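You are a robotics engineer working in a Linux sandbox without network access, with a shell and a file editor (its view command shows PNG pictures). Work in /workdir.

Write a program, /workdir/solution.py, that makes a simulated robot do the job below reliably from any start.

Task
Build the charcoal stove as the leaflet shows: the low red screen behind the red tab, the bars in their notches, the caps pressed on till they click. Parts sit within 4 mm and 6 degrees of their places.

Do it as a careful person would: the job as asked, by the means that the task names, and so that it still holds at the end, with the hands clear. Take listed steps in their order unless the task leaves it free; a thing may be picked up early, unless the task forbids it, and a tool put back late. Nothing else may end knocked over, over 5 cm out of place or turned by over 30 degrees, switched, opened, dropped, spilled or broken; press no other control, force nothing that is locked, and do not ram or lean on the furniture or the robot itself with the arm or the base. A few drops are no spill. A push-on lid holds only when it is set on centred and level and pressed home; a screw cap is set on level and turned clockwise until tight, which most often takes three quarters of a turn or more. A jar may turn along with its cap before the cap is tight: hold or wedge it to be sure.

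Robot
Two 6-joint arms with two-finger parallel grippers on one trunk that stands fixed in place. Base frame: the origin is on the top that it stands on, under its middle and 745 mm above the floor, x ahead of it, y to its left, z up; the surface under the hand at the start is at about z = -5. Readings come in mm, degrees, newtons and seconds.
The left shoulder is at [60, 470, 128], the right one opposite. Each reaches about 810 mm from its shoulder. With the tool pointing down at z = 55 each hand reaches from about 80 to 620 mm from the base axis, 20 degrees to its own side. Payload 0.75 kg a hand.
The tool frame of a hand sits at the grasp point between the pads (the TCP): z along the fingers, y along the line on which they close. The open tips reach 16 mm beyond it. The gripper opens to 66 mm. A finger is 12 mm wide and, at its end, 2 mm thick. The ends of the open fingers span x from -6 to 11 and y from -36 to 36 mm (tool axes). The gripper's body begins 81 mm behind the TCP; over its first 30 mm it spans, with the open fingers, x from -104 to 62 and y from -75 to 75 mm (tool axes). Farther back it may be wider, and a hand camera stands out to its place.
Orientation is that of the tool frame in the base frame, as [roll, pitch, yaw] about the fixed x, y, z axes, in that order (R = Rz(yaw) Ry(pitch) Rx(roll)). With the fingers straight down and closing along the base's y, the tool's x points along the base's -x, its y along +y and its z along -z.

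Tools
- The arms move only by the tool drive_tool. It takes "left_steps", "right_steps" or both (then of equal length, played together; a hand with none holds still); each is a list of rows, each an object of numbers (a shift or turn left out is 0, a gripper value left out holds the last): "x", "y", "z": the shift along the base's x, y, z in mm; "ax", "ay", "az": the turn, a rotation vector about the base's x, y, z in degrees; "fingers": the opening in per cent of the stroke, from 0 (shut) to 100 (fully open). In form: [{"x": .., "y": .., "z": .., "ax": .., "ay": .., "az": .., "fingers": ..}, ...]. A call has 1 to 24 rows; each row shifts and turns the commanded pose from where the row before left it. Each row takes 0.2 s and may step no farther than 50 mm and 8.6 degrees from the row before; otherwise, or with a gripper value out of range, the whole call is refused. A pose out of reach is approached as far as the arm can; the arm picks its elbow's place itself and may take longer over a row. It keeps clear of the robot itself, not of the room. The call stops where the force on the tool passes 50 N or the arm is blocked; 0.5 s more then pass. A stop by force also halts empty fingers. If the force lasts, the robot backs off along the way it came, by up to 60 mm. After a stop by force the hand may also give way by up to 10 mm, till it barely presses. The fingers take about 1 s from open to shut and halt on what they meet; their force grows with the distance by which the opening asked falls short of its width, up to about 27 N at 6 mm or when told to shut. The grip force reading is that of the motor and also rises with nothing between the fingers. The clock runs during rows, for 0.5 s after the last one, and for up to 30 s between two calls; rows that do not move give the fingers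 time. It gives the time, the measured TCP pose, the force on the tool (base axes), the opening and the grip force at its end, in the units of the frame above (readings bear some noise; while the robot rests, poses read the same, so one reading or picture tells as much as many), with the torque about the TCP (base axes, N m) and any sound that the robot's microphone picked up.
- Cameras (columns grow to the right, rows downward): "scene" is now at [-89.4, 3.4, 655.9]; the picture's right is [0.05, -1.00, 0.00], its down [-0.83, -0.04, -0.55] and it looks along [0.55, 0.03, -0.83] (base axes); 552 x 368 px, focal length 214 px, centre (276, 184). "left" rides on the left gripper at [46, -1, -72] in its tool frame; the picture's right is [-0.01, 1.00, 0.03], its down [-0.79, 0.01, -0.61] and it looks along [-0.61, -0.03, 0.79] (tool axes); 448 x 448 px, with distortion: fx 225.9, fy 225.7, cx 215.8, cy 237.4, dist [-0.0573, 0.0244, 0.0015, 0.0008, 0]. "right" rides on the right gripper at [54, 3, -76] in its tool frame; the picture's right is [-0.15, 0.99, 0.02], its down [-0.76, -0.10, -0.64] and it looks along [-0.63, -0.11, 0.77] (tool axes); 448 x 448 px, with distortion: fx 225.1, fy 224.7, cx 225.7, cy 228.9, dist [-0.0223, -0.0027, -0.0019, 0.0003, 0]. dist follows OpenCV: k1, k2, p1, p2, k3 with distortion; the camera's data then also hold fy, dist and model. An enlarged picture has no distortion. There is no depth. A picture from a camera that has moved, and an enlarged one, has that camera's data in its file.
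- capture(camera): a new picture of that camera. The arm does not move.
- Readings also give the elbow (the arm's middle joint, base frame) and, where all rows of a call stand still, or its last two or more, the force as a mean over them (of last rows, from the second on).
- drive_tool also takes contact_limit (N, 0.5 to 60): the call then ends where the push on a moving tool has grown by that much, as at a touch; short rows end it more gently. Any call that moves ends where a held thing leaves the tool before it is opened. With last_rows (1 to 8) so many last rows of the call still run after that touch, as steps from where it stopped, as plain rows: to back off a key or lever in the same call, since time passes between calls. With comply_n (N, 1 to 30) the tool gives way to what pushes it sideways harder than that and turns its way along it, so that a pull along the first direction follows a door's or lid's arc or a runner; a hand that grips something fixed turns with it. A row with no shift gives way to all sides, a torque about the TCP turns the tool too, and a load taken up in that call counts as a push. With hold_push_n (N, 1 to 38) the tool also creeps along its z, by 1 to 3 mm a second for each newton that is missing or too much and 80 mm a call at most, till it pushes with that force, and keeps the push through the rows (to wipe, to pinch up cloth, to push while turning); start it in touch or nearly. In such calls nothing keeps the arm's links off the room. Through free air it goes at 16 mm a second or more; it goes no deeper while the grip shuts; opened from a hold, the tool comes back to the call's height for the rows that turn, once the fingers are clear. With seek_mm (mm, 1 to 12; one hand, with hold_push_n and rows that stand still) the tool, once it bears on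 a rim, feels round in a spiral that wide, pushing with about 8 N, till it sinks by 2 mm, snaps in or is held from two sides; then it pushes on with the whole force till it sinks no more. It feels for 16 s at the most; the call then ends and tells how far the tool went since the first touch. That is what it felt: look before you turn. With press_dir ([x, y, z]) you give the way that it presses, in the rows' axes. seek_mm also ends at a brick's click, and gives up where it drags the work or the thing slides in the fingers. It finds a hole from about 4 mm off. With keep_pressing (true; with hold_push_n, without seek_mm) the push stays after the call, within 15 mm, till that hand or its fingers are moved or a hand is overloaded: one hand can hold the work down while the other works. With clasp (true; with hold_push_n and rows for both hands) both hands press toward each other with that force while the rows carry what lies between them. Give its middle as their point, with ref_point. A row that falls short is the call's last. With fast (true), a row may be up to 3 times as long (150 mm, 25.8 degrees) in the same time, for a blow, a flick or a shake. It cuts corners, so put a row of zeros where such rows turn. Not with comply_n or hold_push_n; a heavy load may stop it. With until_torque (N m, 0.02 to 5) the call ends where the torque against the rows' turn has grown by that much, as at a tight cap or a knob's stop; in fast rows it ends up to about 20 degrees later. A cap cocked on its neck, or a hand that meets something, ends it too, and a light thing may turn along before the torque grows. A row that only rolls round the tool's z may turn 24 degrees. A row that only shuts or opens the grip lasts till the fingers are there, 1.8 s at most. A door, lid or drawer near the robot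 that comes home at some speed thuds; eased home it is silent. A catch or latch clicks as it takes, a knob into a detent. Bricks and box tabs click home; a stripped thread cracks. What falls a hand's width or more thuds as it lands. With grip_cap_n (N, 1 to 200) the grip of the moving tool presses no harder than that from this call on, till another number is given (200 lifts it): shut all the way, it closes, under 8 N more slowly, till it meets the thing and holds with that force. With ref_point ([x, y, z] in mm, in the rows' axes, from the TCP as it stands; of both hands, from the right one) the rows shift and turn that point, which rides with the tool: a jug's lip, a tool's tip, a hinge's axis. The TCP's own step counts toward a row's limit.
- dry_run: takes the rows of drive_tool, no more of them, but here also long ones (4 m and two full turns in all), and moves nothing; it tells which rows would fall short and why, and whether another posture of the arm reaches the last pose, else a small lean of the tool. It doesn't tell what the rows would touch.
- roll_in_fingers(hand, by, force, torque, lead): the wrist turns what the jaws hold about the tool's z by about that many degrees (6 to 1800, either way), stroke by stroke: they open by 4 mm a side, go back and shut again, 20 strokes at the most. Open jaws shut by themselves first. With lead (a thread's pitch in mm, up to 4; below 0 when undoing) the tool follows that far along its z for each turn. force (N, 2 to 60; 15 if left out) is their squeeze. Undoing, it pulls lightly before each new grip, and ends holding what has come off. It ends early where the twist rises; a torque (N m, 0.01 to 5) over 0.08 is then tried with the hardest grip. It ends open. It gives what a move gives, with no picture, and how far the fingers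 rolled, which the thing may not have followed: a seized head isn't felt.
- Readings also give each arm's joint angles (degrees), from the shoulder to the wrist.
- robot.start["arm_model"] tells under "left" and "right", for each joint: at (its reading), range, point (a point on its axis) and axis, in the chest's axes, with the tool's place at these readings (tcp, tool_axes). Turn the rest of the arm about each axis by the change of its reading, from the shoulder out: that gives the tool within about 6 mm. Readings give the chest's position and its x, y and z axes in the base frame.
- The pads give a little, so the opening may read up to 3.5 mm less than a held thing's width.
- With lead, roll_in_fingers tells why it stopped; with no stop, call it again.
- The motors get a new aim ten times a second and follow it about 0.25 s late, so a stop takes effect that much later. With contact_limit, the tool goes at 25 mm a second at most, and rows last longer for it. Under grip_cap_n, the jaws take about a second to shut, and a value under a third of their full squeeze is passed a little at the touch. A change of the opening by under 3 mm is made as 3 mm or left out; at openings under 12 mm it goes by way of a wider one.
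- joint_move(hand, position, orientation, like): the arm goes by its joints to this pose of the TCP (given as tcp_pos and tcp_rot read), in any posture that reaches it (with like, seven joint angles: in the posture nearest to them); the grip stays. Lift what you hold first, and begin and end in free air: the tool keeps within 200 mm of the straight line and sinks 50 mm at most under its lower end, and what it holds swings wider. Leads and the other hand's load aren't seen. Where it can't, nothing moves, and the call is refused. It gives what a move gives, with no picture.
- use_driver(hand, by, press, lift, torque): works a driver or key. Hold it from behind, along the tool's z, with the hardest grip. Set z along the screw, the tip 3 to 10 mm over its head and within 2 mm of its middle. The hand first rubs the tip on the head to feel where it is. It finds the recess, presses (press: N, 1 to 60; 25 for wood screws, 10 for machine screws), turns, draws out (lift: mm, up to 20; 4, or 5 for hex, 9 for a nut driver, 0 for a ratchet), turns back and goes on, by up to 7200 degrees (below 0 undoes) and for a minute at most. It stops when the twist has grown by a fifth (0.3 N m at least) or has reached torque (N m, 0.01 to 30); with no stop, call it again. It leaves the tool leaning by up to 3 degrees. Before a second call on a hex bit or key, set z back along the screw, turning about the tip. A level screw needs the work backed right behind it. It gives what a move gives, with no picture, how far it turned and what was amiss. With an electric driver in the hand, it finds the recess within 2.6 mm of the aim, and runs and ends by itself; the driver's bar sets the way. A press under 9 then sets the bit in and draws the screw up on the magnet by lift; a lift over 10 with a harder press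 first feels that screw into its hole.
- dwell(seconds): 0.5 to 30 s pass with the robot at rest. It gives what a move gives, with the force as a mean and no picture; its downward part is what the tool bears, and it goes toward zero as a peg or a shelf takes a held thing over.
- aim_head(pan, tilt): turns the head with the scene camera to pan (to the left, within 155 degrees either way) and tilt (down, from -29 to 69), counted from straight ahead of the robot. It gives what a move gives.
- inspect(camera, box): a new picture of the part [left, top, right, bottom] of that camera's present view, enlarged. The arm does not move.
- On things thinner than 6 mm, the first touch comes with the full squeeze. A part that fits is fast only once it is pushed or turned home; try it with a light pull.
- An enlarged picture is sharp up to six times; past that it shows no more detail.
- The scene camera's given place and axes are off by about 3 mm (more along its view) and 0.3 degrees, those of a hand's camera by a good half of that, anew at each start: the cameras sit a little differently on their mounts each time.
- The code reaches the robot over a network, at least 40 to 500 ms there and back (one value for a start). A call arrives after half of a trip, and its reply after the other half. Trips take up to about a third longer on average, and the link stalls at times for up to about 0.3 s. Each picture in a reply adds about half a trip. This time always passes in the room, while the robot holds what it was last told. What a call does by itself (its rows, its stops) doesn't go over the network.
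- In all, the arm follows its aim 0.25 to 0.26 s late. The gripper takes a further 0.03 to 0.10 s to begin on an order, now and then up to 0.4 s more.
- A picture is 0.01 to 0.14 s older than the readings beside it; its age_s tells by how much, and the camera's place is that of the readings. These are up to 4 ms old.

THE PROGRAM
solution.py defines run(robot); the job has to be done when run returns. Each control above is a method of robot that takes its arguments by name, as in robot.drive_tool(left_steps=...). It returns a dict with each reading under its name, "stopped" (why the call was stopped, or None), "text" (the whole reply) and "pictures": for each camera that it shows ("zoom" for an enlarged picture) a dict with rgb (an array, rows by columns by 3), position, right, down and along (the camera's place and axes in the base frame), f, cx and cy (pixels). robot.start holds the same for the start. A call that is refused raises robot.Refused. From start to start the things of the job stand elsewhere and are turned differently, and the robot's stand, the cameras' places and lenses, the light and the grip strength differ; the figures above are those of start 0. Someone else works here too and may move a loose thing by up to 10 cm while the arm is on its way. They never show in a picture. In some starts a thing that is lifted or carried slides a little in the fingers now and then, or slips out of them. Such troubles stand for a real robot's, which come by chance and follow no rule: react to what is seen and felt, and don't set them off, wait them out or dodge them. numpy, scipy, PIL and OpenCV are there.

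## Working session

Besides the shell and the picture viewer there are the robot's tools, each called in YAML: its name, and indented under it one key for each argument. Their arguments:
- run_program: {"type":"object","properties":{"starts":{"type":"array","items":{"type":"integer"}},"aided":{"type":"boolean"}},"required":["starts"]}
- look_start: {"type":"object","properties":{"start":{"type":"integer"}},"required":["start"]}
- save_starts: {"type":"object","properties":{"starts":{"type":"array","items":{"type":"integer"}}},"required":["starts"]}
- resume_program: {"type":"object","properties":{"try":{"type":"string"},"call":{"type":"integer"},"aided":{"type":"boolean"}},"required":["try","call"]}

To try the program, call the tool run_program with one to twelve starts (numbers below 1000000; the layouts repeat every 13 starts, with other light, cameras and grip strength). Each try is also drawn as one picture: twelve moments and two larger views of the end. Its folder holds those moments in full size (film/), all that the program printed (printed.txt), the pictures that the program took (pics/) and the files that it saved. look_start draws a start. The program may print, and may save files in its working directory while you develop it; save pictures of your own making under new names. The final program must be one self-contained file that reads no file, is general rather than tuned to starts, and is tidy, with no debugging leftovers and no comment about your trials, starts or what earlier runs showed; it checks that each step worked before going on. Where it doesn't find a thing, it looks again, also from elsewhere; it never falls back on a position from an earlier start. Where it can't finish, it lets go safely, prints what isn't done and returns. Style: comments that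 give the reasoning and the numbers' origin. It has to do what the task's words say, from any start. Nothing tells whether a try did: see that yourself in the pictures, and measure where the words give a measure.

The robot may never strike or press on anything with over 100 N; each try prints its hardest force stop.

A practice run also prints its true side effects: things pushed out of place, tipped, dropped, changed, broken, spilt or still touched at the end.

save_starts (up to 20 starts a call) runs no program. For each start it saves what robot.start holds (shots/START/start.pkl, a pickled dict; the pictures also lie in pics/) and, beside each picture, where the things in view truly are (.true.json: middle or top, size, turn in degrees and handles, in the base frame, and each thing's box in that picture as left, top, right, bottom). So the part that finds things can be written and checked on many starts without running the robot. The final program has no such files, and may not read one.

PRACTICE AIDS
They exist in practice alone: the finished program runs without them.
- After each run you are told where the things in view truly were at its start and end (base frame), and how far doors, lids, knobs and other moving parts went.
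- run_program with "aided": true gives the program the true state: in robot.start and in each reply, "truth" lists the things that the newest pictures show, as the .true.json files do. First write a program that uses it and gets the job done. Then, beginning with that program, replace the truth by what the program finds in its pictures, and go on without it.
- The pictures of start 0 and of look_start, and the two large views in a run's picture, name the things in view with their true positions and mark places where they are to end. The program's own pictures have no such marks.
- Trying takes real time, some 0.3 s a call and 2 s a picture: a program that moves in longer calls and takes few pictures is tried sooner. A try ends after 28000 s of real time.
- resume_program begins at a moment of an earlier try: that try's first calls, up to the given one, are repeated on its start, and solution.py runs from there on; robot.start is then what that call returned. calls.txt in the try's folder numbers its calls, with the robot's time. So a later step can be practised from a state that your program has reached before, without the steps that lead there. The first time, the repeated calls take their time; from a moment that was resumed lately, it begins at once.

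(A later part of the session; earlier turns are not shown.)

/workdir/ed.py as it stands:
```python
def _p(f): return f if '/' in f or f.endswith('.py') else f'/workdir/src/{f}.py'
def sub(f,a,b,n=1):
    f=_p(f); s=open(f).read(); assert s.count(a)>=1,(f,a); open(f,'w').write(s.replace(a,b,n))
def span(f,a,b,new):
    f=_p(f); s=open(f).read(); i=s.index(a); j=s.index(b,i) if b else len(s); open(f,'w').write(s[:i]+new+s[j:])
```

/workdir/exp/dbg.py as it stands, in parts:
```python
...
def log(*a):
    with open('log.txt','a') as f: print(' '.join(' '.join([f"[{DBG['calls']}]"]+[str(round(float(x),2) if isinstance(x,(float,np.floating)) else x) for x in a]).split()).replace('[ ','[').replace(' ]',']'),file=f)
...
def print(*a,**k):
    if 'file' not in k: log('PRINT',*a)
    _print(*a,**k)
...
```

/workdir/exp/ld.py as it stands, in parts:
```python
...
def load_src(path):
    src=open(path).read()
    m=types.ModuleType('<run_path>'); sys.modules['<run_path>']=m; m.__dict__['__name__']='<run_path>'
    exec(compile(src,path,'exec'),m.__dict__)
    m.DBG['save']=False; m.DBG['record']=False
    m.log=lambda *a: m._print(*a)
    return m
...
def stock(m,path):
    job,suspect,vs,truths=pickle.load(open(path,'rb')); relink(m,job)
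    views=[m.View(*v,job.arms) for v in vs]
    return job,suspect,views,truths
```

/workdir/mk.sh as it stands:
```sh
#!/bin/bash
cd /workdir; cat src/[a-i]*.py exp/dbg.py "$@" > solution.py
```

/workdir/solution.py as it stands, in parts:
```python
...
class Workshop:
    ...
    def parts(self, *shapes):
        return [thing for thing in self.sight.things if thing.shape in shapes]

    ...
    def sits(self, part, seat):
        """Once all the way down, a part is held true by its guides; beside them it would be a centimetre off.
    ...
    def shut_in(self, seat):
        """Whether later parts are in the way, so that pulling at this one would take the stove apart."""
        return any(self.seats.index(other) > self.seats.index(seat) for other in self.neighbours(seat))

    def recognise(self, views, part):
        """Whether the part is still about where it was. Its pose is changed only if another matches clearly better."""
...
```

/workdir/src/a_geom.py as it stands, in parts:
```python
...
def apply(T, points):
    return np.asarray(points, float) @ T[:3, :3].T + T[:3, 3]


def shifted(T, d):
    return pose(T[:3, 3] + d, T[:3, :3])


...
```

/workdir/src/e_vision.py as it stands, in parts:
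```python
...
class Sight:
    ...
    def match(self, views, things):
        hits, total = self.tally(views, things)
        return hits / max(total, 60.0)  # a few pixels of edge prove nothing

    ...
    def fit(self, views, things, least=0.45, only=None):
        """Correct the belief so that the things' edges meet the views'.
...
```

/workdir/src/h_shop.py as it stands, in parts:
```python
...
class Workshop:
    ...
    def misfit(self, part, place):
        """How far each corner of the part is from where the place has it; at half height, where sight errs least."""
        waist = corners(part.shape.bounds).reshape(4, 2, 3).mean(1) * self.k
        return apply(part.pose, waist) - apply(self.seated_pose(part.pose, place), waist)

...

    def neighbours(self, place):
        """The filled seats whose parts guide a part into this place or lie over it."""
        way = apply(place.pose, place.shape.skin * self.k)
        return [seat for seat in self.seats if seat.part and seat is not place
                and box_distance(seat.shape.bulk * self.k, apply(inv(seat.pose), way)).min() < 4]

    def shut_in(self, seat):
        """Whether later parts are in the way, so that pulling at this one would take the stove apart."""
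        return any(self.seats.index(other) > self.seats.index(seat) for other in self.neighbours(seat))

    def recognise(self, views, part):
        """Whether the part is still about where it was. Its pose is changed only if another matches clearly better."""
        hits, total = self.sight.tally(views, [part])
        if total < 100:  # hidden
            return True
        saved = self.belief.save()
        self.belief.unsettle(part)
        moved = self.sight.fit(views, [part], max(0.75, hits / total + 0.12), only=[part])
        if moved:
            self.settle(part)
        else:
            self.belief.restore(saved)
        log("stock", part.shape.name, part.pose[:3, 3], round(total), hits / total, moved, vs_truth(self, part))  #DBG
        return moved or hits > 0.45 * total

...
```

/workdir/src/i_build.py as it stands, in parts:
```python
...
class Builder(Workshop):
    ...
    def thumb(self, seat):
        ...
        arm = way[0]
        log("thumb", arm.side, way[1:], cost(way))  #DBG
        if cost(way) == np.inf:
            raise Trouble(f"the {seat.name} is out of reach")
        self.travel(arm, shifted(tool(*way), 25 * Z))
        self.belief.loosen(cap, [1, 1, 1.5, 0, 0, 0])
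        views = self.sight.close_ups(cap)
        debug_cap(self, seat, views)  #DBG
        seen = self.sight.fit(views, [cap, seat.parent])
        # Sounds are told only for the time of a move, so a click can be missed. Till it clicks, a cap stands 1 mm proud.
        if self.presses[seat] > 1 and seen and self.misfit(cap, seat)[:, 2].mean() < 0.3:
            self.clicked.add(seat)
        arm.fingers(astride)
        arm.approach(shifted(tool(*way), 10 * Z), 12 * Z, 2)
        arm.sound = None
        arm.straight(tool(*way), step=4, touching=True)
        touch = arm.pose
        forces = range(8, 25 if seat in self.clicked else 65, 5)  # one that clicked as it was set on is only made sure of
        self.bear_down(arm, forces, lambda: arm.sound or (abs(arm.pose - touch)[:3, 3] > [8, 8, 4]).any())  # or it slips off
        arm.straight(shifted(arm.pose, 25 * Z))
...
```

```bash
cd /workdir && for r in runs/028_* runs/030_* runs/031_* runs/033_*; do [ -f $r/log.txt ] && grep -h "stock " $r/log.txt | grep -v " 0 \[" | grep -v " 0 None" | grep -v " 0.0 \[" | sed "s|^|$(basename $r) |" ; done | cut -c1-220 | head -60; grep -h "stock " runs/033_start118/log.txt | tail -40 | cut -c1-200
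```

```text
028_start62 [84] stock post [474. -45.1 7.2] 1791 0.75 0.0 est-true [4. 0.8 -1.5] yaw 0.5 tilt 0.0/0
028_start62 [84] stock post [478.1 -105.3 6.7] 1698 0.59 0.83 est-true [5.1 -0.2 -2.] yaw -0.3 tilt 0.1/0
028_start62 [84] stock post [479.8 -165. 7.1] 1657 0.74 0.0 est-true [3.9 -0.9 -1.6] yaw -6.5 tilt 0.1/0
028_start62 [84] stock post [482.9 -223.3 7.1] 1147 0.82 0.0 est-true [2.9 -0.4 -1.6] yaw -0.9 tilt 0.0/0
028_start62 [84] stock cap [391.1 -115.6 7.1] 353 0.96 0.0 est-true [5.1 0.4 -2.7] yaw -32.0 tilt 0.0/0
028_start62 [84] stock cap [399.6 -185.2 7.1] 358 0.94 0.0 est-true [4.6 -0.2 -2.7] yaw 42.0 tilt 0.0/0
028_start62 [84] stock cap [431.1 -65.8 7.1] 343 0.94 0.0 est-true [5.1 0.2 -2.7] yaw -36.0 tilt 0.0/0
028_start62 [84] stock cap [432. -243.5 7.1] 362 0.91 0.0 est-true [37. -58.5 -2.7] yaw 42.0 tilt 0.0/0
028_start62 [84] stock bar [294.2 -143.8 15.] 1645 0.94 0.0 est-true [4.2 1.2 -1.3] yaw -0.2 tilt 0.0/0
028_start62 [84] stock bar [341.1 -155.5 15.] 1621 0.87 0.0 est-true [4.1 0.5 -1.2] yaw -0.1 tilt 0.0/0
028_start62 [84] stock bar [257.1 -154.5 14.9] 1676 0.95 0.0 est-true [4.1 1.5 -1.3] yaw 0.1 tilt 0.0/0
028_start62 [84] stock low screen [448.3 507.8 11.1] 1743 0.61 0.8 est-true [6.3 0.6 0.] yaw 0.1 tilt 0.5/0
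028_start62 [84] stock notched screen [563.2 495.1 9.] 906 0.83 0.0 est-true [7.8 0.5 -1.5] yaw -0.3 tilt 3.0/3
028_start62 [84] stock notched screen [525.3 502.4 9.] 956 0.84 0.0 est-true [8.3 0.8 -1.5] yaw 0.1 tilt 2.5/3
028_start62 [84] stock tall screen [488.1 510.1 9.1] 1417 0.78 0.0 est-true [7.8 1.5 -1.5] yaw -0.2 tilt 2.9/3
028_start62 [84] stock grate [275.1 535.3 -2.5] 5558 0.81 0.0 est-true [7.1 2.3 -2.3] yaw 0.2 tilt 0.0/0
028_start62 [84] stock grate [259.1 384.7 -2.6] 6259 0.86 0.0 est-true [7.1 1.7 -2.4] yaw -0.1 tilt 0.0/0
028_start62 [135] stock post [474. -45.1 7.3] 1789 0.84 0.0 est-true [4. 0.8 -1.4] yaw 0.5 tilt 0.0/0
028_start62 [135] stock post [478.1 -105.3 6.8] 1750 0.78 0.0 est-true [5.1 -0.2 -1.9] yaw -0.3 tilt 0.1/0
028_start62 [135] stock post [479.8 -165. 7.3] 1652 0.82 0.0 est-true [3.9 -0.9 -1.4] yaw -6.5 tilt 0.1/0
028_start62 [135] stock post [482.9 -223.3 7.3] 1147 0.82 0.0 est-true [2.9 -0.4 -1.4] yaw -0.9 tilt 0.0/0
028_start62 [135] stock cap [391.1 -115.6 7.3] 353 0.95 0.0 est-true [5.1 0.4 -2.5] yaw -32.0 tilt 0.0/0
028_start62 [135] stock cap [399.6 -185.2 7.3] 359 0.95 0.0 est-true [4.6 -0.2 -2.5] yaw 42.0 tilt 0.0/0
028_start62 [135] stock cap [431.1 -65.8 7.3] 343 0.95 0.0 est-true [5.1 0.2 -2.5] yaw -36.0 tilt 0.0/0
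028_start62 [135] stock cap [432. -243.5 7.3] 363 0.92 0.0 est-true [37. -58.5 -2.5] yaw 42.0 tilt 0.0/0
028_start62 [135] stock bar [294.4 -143.7 15.1] 1648 0.96 0.0 est-true [4.4 1.3 -1.1] yaw -0.1 tilt 0.0/0
028_start62 [135] stock bar [341.2 -155.4 15.1] 1624 0.86 0.0 est-true [4.2 0.6 -1.1] yaw -0.1 tilt 0.0/0
028_start62 [135] stock bar [257.3 -154.4 15.] 1678 0.97 0.0 est-true [4.3 1.6 -1.2] yaw 0.2 tilt 0.0/0
028_start62 [135] stock low screen [448.3 507.8 11.2] 1750 0.67 0.0 est-true [6.3 0.6 0.2] yaw 0.1 tilt 0.5/0
028_start62 [135] stock notched screen [563.2 495.1 9.2] 907 0.81 0.0 est-true [7.8 0.5 -1.4] yaw -0.3 tilt 3.0/3
028_start62 [135] stock notched screen [525.3 502.4 9.2] 944 0.81 0.0 est-true [8.3 0.8 -1.3] yaw 0.1 tilt 2.5/3
028_start62 [135] stock tall screen [488.1 510.1 9.2] 1368 0.75 0.0 est-true [7.8 1.5 -1.3] yaw -0.2 tilt 2.9/3
028_start62 [135] stock grate [378.3 136.7 14.8] 5465 0.9 0.0 est-true [5.3 0.7 -1.9] yaw -0.1 tilt 0.1/0
028_start62 [939] stock post [280.9 80.7 14.8] 1257 0.84 0.0 est-true [5.1 3.3 -2.1] yaw 0.4 tilt 1.5/0
028_start62 [939] stock post [282.4 272.2 14.6] 1165 0.81 0.0 est-true [6.7 0.8 -2.2] yaw -0.7 tilt 0.5/0
028_start62 [939] stock post [472.5 81.8 15.2] 668 0.49 0.85 est-true [5.4 1.1 -1.6] yaw 2.4 tilt 0.7/0
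028_start62 [939] stock post [472.7 271.7 15.5] 478 0.69 0.82 est-true [5.8 -0.5 -1.3] yaw -1.1 tilt 0.2/0
028_start62 [939] stock cap [473.1 271.2 130.9] 234 0.77 0.0 est-true [6.1 -0.9 0.1] yaw -31.5 tilt 0.9/0
028_start62 [939] stock cap [282.5 272.4 130.7] 454 0.86 0.0 est-true [6.5 1.3 -0.2] yaw -40.7 tilt 0.4/0
028_start62 [939] stock cap [281.1 80.4 130.6] 433 0.9 0.0 est-true [5.1 1.5 -0.2] yaw -37.6 tilt 1.0/0
028_start62 [939] stock cap [472.2 79.9 130.5] 400 0.87 0.0 est-true [5.3 -192.1 -0.3] yaw 29.0 tilt 0.5/0
028_start62 [939] stock bar [377.6 177.3 117.6] 1743 0.87 0.0 est-true [6.6 0.3 -1.7] yaw -0.5 tilt 0.2/0
028_start62 [939] stock bar [329.3 176.2 117.7] 1777 0.86 0.0 est-true [6.3 0.2 -1.6] yaw -0.6 tilt 0.2/0
028_start62 [939] stock bar [425. 175. 117.7] 1715 0.92 0.0 est-true [6. 0. -1.6] yaw -0.6 tilt 0.3/0
028_start62 [939] stock low screen [281.1 174.6 37.8] 960 0.74 0.89 est-true [5.9 -1.3 -0.3] yaw -0.2 tilt 2.0/0
028_start62 [939] stock notched screen [377.4 79.1 36.6] 1014 0.71 0.0 est-true [6.4 0.1 -1.] yaw -0.3 tilt 0.0/0
028_start62 [939] stock notched screen [378.2 271.3 36.9] 1111 0.83 0.0 est-true [6.1 0.3 -0.7] yaw -0.2 tilt 0.0/0
028_start62 [939] stock tall screen [467.4 176.3 35.9] 829 0.58 0.9 est-true [4.1 -1.4 -1.8] yaw 0.6 tilt 4.8/1
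028_start62 [939] stock grate [378.3 136.2 15.4] 2672 0.86 0.0 est-true [5.3 0.2 -1.4] yaw -0.2 tilt 0.1/0
028_start62 [939] stock grate [378.7 214.8 15.4] 2601 0.83 0.0 est-true [5.7 0.7 -1.5] yaw -0.2 tilt 0.1/0
028_start63 [93] stock post [447.9 -115.8 1.2] 1792 0.66 0.88 est-true [-0.1 1.9 -2.6] yaw 1.5 tilt 0.3/0
028_start63 [93] stock post [456.9 -179.9 1.3] 1460 0.69 0.88 est-true [1. 2. -2.4] yaw 0.2 tilt 0.1/0
028_start63 [93] stock post [464.6 -242.5 2.5] 1181 0.76 0.0 est-true [-0.6 2.3 -1.2] yaw 0.4 tilt 0.2/0
028_start63 [93] stock post [473.7 -306. 2.3] 1078 0.77 0.0 est-true [-0.5 2.9 -1.4] yaw -1.0 tilt 0.2/0
028_start63 [93] stock cap [360.1 -209.3 2.6] 345 0.95 0.0 est-true [0.1 1.7 -1.6] yaw -26.0 tilt 0.0/0
028_start63 [93] stock cap [376.5 -252.9 2.6] 371 0.93 0.0 est-true [0.5 2.1 -1.6] yaw -39.0 tilt 0.0/0
028_start63 [93] stock cap [377.5 -117.3 2.6] 251 0.93 0.0 est-true [-0.5 1.7 -1.6] yaw 38.0 tilt 0.0/0
028_start63 [93] stock cap [385.5 -298.4 2.6] 377 0.87 0.0 est-true [9.5 -43.4 -1.6] yaw -39.0 tilt 0.0/0
028_start63 [93] stock bar [260.1 -226.8 10.9] 1766 0.89 0.0 est-true [0.1 0.2 -1.9] yaw -0.1 tilt 0.0/0
028_start63 [93] stock bar [231.2 -237.8 10.8] 1571 0.89 0.0 est-true [0.2 0.2 -2.] yaw 0.5 tilt 0.0/0
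[92] stock low screen [430.9 464.8 5.7] 1869 0.64 0.0 est-true [-1.6 -0.3 0.] yaw 0.3 tilt 1.1/0
[92] stock notched screen [507.9 440.6 5.7] 1307 0.58 0.0 est-true [-2.2 -0.8 -0.2] yaw 0.4 tilt 2.7/3
[92] stock notched screen [546.6 428.6 5.7] 1039 0.77 0.0 est-true [-2.8 -1.7 -0.2] yaw 0.1 tilt 2.9/3
[92] stock tall screen [469.3 451.8 5.7] 1921 0.52 0.0 est-true [-2.1 -1.5 -0.3] yaw 0.4 tilt 2.9/3
[92] stock grate [148.2 331.4 -6.3] 6592 0.84 0.0 est-true [-2.8 -0.6 -0.] yaw 0.5 tilt 0.0/0
[92] stock grate [277.7 464. -6.2] 7013 0.73 0.0 est-true [-2.3 -1. 0.1] yaw -0.1 tilt 0.0/0
[840] stock post [457.7 1.4 10.4] 699 0.87 0.0 est-true [-3. -1.2 -1.8] yaw -0.7 tilt 0.4/0
[840] stock post [447.1 205. 10.6] 454 0.83 0.0 est-true [-3. -1.1 -1.5] yaw 0.2 tilt 0.8/0
[840] stock post [255.3 -8.7 10.4] 1085 0.95 0.0 est-true [-2.7 -0.7 -1.7] yaw -0.2 tilt 0.0/0
[840] stock post [244.9 194.2 10.6] 1099 0.95 0.0 est-true [-2.9 -1.2 -1.5] yaw -0.1 tilt 0.4/0
[840] stock cap [255.4 -8.7 133.3] 436 0.84 0.0 est-true [7.4 -203.7 -0.1] yaw -36.1 tilt 0.1/0
[840] stock cap [447. 204.8 133.4] 239 0.84 0.0 est-true [-3.9 -1.2 -0.] yaw 42.1 tilt 0.4/0
[840] stock cap [458.4 2.2 133.] 396 0.79 0.0 est-true [-2.6 -0.8 -0.4] yaw -36.8 tilt 0.2/0
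[840] stock cap [245.1 193.6 133.5] 445 0.83 0.0 est-true [-2.9 -1.4 0.1] yaw 42.8 tilt 0.3/0
[840] stock bar [301.3 95.4 119.7] 1719 0.94 0.0 est-true [-2.7 -1.6 -1.2] yaw 0.0 tilt 0.1/0
[840] stock bar [352. 98.4 119.6] 1693 0.87 0.0 est-true [-3. -0.6 -1.3] yaw -0.1 tilt 0.2/0
[840] stock bar [402.8 100. 119.7] 1664 0.93 0.0 est-true [-3.2 -1. -1.2] yaw -0.1 tilt 0.2/0
[840] stock low screen [249.1 90.9 36.8] 912 0.75 0.88 est-true [-3.8 -3. 2.1] yaw -0.1 tilt 2.6/0
[840] stock notched screen [356.4 -4.1 33.7] 1075 0.83 0.0 est-true [-3.5 -0.9 -1.1] yaw -0.2 tilt 0.2/0
[840] stock notched screen [346.5 199.8 34.] 1118 0.86 0.0 est-true [-3.5 -1.3 -0.9] yaw 0.1 tilt 0.2/0
[840] stock tall screen [452.6 103.4 33.8] 830 0.79 0.0 est-true [-3.2 -1.8 -1.] yaw -0.0 tilt 0.3/0
[840] stock grate [348.3 140.8 10.9] 2340 0.84 0.0 est-true [-2.7 -1.2 -0.8] yaw -0.1 tilt 0.1/0
[840] stock grate [352.6 56.1 10.7] 2649 0.85 0.0 est-true [-2.4 -0.9 -1.] yaw 0.1 tilt 0.1/0
[903] stock post [458.1 2.2 11.] 685 0.88 0.0 est-true [-2.8 -0.9 -1.1] yaw -0.1 tilt 0.1/0
[903] stock post [447.4 204.6 11.3] 455 0.81 0.0 est-true [-3.6 -1.4 -0.9] yaw 0.0 tilt 0.0/0
[903] stock post [255.1 -8.8 11.1] 1067 0.27 0.0 est-true [-15.3 115.2 61.9] yaw 2.8 tilt 1.1/90
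[903] stock post [245.3 193.6 11.3] 1081 0.85 0.0 est-true [-3.1 -0.5 -0.9] yaw 0.2 tilt 0.9/0
[903] stock cap [255.7 -8.3 132.7] 410 0.15 0.0 est-true [7.7 -203.3 -0.7] yaw -36.0 tilt 0.0/0
[903] stock cap [447.3 204.6 132.9] 229 0.81 0.0 est-true [-3.7 -1.4 -0.5] yaw 42.0 tilt 0.1/0
[903] stock cap [458.1 1.9 132.6] 380 0.86 0.0 est-true [-2.9 -1.1 -0.8] yaw -37.0 tilt 0.1/0
[903] stock cap [244.9 193.5 132.8] 422 0.9 0.0 est-true [-3.1 -1.5 -0.6] yaw 43.0 tilt 0.1/0
[903] stock bar [301.6 95.8 120.] 1723 0.92 0.0 est-true [-3.4 -1.3 -0.9] yaw -0.1 tilt 0.0/0
[903] stock bar [352. 98.7 119.8] 1694 0.86 0.0 est-true [-3. -1.3 -1.1] yaw -0.1 tilt 0.1/0
[903] stock bar [402.8 100.2 119.9] 1664 0.88 0.0 est-true [-3.2 -0.8 -1.] yaw 0.0 tilt 0.2/0
[903] stock low screen [250.4 92.8 33.9] 961 0.77 0.0 est-true [-2.4 0.7 -0.7] yaw 0.0 tilt 0.3/0
[903] stock notched screen [356.9 -4. 33.8] 1068 0.86 0.0 est-true [-3.1 -1. -1.1] yaw -0.0 tilt 0.1/0
[903] stock notched screen [346.2 199.9 33.9] 1104 0.86 0.0 est-true [-3.7 -1.1 -1.] yaw 0.1 tilt 0.1/0
[903] stock tall screen [453. 103.3 33.7] 817 0.81 0.0 est-true [-2.9 -1.8 -1.2] yaw -0.1 tilt 0.2/0
[903] stock grate [348.1 140.7 11.1] 2514 0.85 0.0 est-true [-2.8 -1.3 -0.6] yaw -0.1 tilt 0.1/0
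[903] stock grate [352.5 56.1 11.] 2699 0.83 0.0 est-true [-2.5 -0.9 -0.8] yaw 0.2 tilt 0.1/0
```

```bash
cd /workdir && cat > exp/laststock.py <<'E'
import re,glob,sys,numpy as np,collections
rows=collections.defaultdict(list)
for f in sorted(glob.glob('/workdir/runs/0[23]*_start*/log.txt')):
    L=[l for l in open(f) if '] stock ' in l]
    if not L: continue
    last=L[-1].split(']')[0]
    P=[]
    for l in L:
        if l.startswith(last+']'):
            m=re.match(r'\[\d+\] stock ([a-z ]+) \[(.*?)\] (\d+) ([\d.]+) ([\d.]+) est-true \[(.*?)\]',l)
            if m: P.append((m[1],float(m[2].split()[2]),float(m[4]),float(m[5]),[float(v) for v in m[6].split()],l.split('yaw')[1].strip()))
    if sum(p[0]=='cap' and p[1]>90 for p in P)<4: continue
    dz=np.median([p[4][2] for p in P if p[0]!='cap'])
    for p in P: rows[p[0]].append((f.split('/')[3],p[2],p[3],round(p[4][2]-dz,1),p[5]))
for n,R in rows.items():
    q=np.array([r[1] for r in R]); print(n,len(R),'q pct',np.percentile(q,[0,5,25,50]).round(2),'refit',sum(r[2]>0 for r in R))
    for r in R:
        if r[2]>0 and r[3]>1.5: print('   ',r)
E
python3 exp/laststock.py
```

```text
post 284 q pct [0.27 0.69 0.81 0.87] refit 16
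    ('033_start127', 0.61, 0.76, np.float64(2.0), '-1.5 tilt 0.4/0')
cap 284 q pct [0.15 0.7  0.82 0.88] refit 34
bar 213 q pct [0.31 0.83 0.88 0.91] refit 26
low screen 71 q pct [0.54 0.74 0.8  0.87] refit 10
    ('024_start24', 0.73, 0.9, np.float64(2.6), '0.4 tilt 1.9/0')
    ('025_start26', 0.86, 0.92, np.float64(3.2), '0.2 tilt 1.9/0')
    ('026_start40', 0.76, 0.91, np.float64(2.5), '-0.2 tilt 2.0/0')
    ('028_start69', 0.54, 0.92, np.float64(2.2), '0.6 tilt 1.1/0')
    ('031_start104', 0.83, 0.97, np.float64(2.8), '0.3 tilt 1.8/0')
notched screen 142 q pct [0.69 0.74 0.8  0.85] refit 9
tall screen 71 q pct [0.58 0.67 0.76 0.81] refit 25
    ('025_start27', 0.81, 0.87, np.float64(3.6), '0.2 tilt 0.8/0')
    ('025_start37', 0.75, 0.86, np.float64(1.9), '-0.6 tilt 1.0/0')
grate 142 q pct [0.78 0.8  0.84 0.86] refit 0
```

```bash
cd /workdir && cat > /tmp/e.py <<'E'
from ed import *
sub('h_shop','''    def neighbours(self, place):
        """The filled seats whose parts guide a part into this place or lie over it."""
        way = apply(place.pose, place.shape.skin * self.k)
''','''    def neighbours(self, place, heights=(0,)):
        """The filled seats whose parts touch a part that is at any of these heights over this place."""
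        way = np.vstack([apply(shifted(place.pose, Z * height), place.shape.skin * self.k) for height in heights])
''')
sub('h_shop','''        """Whether later parts are in the way, so that pulling at this one would take the stove apart."""
        return any(self.seats.index(other) > self.seats.index(seat) for other in self.neighbours(seat))
''','''        """Whether later parts bar the way out, so that pulling at this one would take the stove apart."""
        way_out = np.linspace(0, seat.entry, 12)
        return any(self.seats.index(other) > self.seats.index(seat) for other in self.neighbours(seat, way_out))
''')
sub('h_shop','''        if total < 100:  # hidden
            return True
''','''        seated = any(seat.part is part for seat in self.seats)
        if total < 100 or seated and hits > 0.7 * total:  # hidden, or held truer by its guides than a view from afar can tell
            return True
''')
sub('i_build','''        seen = self.sight.fit(views, [cap, seat.parent])
        # Sounds are told only for the time of a move, so a click can be missed. Till it clicks, a cap stands 1 mm proud.
        if self.presses[seat] > 1 and seen and self.misfit(cap, seat)[:, 2].mean() < 0.3:
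''','''        seen = self.sight.fit(views, [cap])
        # Sounds are told only for the time of a move, so a click can be missed. Till it clicks, a cap stands over 1 mm proud.
        if self.presses[seat] > 1 and seen and self.misfit(cap, seat)[:, 2].mean() < 0.8:
''')
E
PYTHONPATH=. python3 /tmp/e.py && grep -n "def debug_cap" -A25 exp/dbg.py; grep -h capheight runs/033_*/log.txt | cut -c1-200 | head -60
```

```text
91:def debug_cap(job,seat,views):
92-    b=job.belief; saved=b.save(); cap,post=seat.part,seat.parent; out=[]
93-    near=[s.part for s in job.seats if s.part and s.shape in SCREENS]
94-    for steps in ([[cap]],[[cap,post]],[[post]+near,[cap]],[[cap,post,job.base]]):
95-        q=[job.sight.fit(views,t) for t in steps]
96-        out.append(f"{job.misfit(cap,seat)[:,2].mean():.2f}/{min(q):.2f}"); b.restore(saved)
97-    log('capheight',seat in job.clicked,*out)
[651] capheight False 1.33/0.95 1.14/0.81 1.15/0.72 1.14/0.82
[698] capheight False 1.30/0.95 1.18/0.88 1.27/0.76 1.17/0.87
[768] capheight False 1.35/0.94 1.29/0.90 1.31/0.87 1.34/0.90
[808] capheight False 1.46/0.95 1.31/0.94 1.44/0.91 1.45/0.93
[536] capheight False 1.55/0.96 1.45/0.78 1.57/0.68 1.44/0.78
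[610] capheight False 1.24/0.96 1.35/0.91 1.30/0.89 1.35/0.91
[681] capheight False 1.50/0.98 1.44/0.88 1.47/0.83 0.00/0.00
[722] capheight False 1.52/0.96 1.60/0.86 1.49/0.86 1.59/0.86
[658] capheight False 1.41/0.91 1.23/0.84 1.29/0.83 1.33/0.86
[709] capheight False 1.22/0.97 0.91/0.86 1.11/0.76 1.00/0.87
[779] capheight False 1.68/0.97 1.61/0.90 1.52/0.91 1.68/0.91
[827] capheight False 1.73/0.99 1.54/0.82 1.27/0.84 1.46/0.85
[539] capheight False 1.25/0.91 1.21/0.89 1.25/0.70 1.22/0.90
[577] capheight False 1.29/0.93 1.39/0.91 1.39/0.76 1.39/0.90
[648] capheight False 1.16/0.96 1.17/0.89 1.24/0.85 1.23/0.90
[753] capheight False 1.52/0.96 1.49/0.92 1.49/0.87 1.51/0.93
[683] capheight False 1.36/0.94 1.39/0.80 1.40/0.79 1.40/0.82
[735] capheight False 1.66/0.97 1.34/0.91 1.19/0.91 1.45/0.89
[808] capheight False 1.63/0.96 1.70/0.87 1.74/0.88 1.76/0.89
[853] capheight False 1.44/0.98 1.30/0.93 1.23/0.93 1.34/0.93
[630] capheight True 0.07/0.94 0.13/0.84 0.18/0.82 0.10/0.84
[668] capheight True 0.53/0.96 0.38/0.88 0.44/0.83 0.38/0.87
[732] capheight True 0.60/0.96 0.54/0.93 0.74/0.92 0.66/0.93
[781] capheight True 1.55/0.98 1.45/0.80 1.55/0.80 1.59/0.82
[645] capheight False 1.36/0.93 1.23/0.87 1.38/0.87 1.26/0.88
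[694] capheight False 1.27/0.95 0.49/0.76 1.09/0.77 0.58/0.76
[764] capheight False 1.38/0.95 1.51/0.92 1.29/0.89 1.39/0.91
[807] capheight False 1.21/0.99 1.08/0.96 1.19/0.91 1.22/0.95
[652] capheight False 1.30/0.95 1.11/0.83 1.14/0.66 1.08/0.83
[704] capheight False 1.50/0.94 1.26/0.88 1.18/0.92 1.25/0.88
[775] capheight False 1.68/0.95 1.69/0.89 1.41/0.86 1.72/0.88
[820] capheight False 1.43/0.97 1.36/0.93 1.20/0.93 1.40/0.93
[621] capheight False 1.24/0.93 1.07/0.91 1.19/0.89 1.05/0.91
[667] capheight False 1.30/0.95 1.22/0.83 1.28/0.83 1.22/0.83
[733] capheight False 1.44/0.97 1.43/0.89 1.20/0.87 1.47/0.90
[776] capheight False 1.21/0.97 1.20/0.94 1.30/0.91 1.22/0.94
[719] capheight False 1.32/0.92 1.42/0.79 1.47/0.74 1.43/0.80
[788] capheight False 1.32/0.94 1.45/0.92 1.43/0.89 1.46/0.92
[862] capheight False 1.37/0.96 1.44/0.94 1.56/0.91 1.60/0.94
[912] capheight False 1.84/0.95 1.76/0.93 1.21/0.89 1.47/0.89
[623] capheight False 1.27/0.95 1.20/0.89 1.21/0.88 1.22/0.89
[667] capheight False 1.19/0.95 1.19/0.82 0.98/0.81 1.19/0.82
[735] capheight False 1.62/0.95 1.63/0.79 1.59/0.78 1.59/0.81
[782] capheight False 1.57/0.94 1.38/0.89 1.24/0.84 1.41/0.88
[664] capheight True 0.33/0.97 0.28/0.84 0.27/0.80 0.28/0.84
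[709] capheight False 1.42/0.96 1.26/0.89 1.37/0.84 1.26/0.88
[770] capheight False 1.37/0.97 1.32/0.93 1.32/0.88 1.39/0.90
[815] capheight False 1.28/0.97 1.15/0.88 0.95/0.89 1.21/0.88
```

```bash
cd /workdir && sed -i '/debug_cap(self, seat, views)/d' src/i_build.py && ./mk.sh && cat > exp/t118.py <<'E'
from ld import *
import time
m=load_src('/workdir/solution.py')
job,suspect,views,truths=stock(m,'/workdir/runs/033_start118/stock840.pkl')
for p in job.parts(*m.KIT): print(p.shape.name, job.recognise(views,p))
t=time.time()
for s in job.seats: print(s.name, job.sits(s.part,s), job.shut_in(s), [n.name for n in job.neighbours(s,m.np.linspace(0,s.entry,12))])
print(time.time()-t)
E
cd exp && OMP_NUM_THREADS=1 python3 t118.py
```

```text
post True
post True
post True
post True
cap True
cap True
cap True
cap True
bar True
bar True
bar True
low screen True
notched screen True
notched screen True
tall screen True
grate True
grate True
right grate True False []
left grate True False []
back left post True True ['back tall screen', 'left notched screen', 'back left cap']
back right post True True ['back tall screen', 'right notched screen', 'back right cap']
front left post True True ['left notched screen', 'front low screen', 'front left cap']
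front right post True True ['right notched screen', 'front low screen', 'front right cap']
back tall screen True True ['back left post', 'back right post', 'back left cap', 'back right cap']
right notched screen True True ['back right post', 'front right post', 'back bar', 'middle bar', 'front bar', 'back right cap', 'front right cap']
left notched screen True True ['back left post', 'front left post', 'back bar', 'middle bar', 'front bar', 'back left cap', 'front left cap']
front low screen True True ['front left post', 'front right post', 'front left cap', 'front right cap']
back bar True False ['right notched screen', 'left notched screen']
middle bar True False ['right notched screen', 'left notched screen']
front bar True False ['right notched screen', 'left notched screen']
back left cap True False ['back left post', 'back tall screen', 'left notched screen']
back right cap True False ['back right post', 'back tall screen', 'right notched screen']
front left cap True False ['front left post', 'left notched screen']
front right cap True False ['front right post', 'right notched screen']
0.16834187507629395
```

```bash
cd /workdir && cp -r src src_v8 && rm -rf runs/02[4-9]_*/pics runs/030_*/pics runs/02[4-9]_*/record.pkl runs/030_*/record.pkl; df -h . | tail -1; ./mk.sh
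```

```text
/dev/vda        252G   47G   35G  58% /
```

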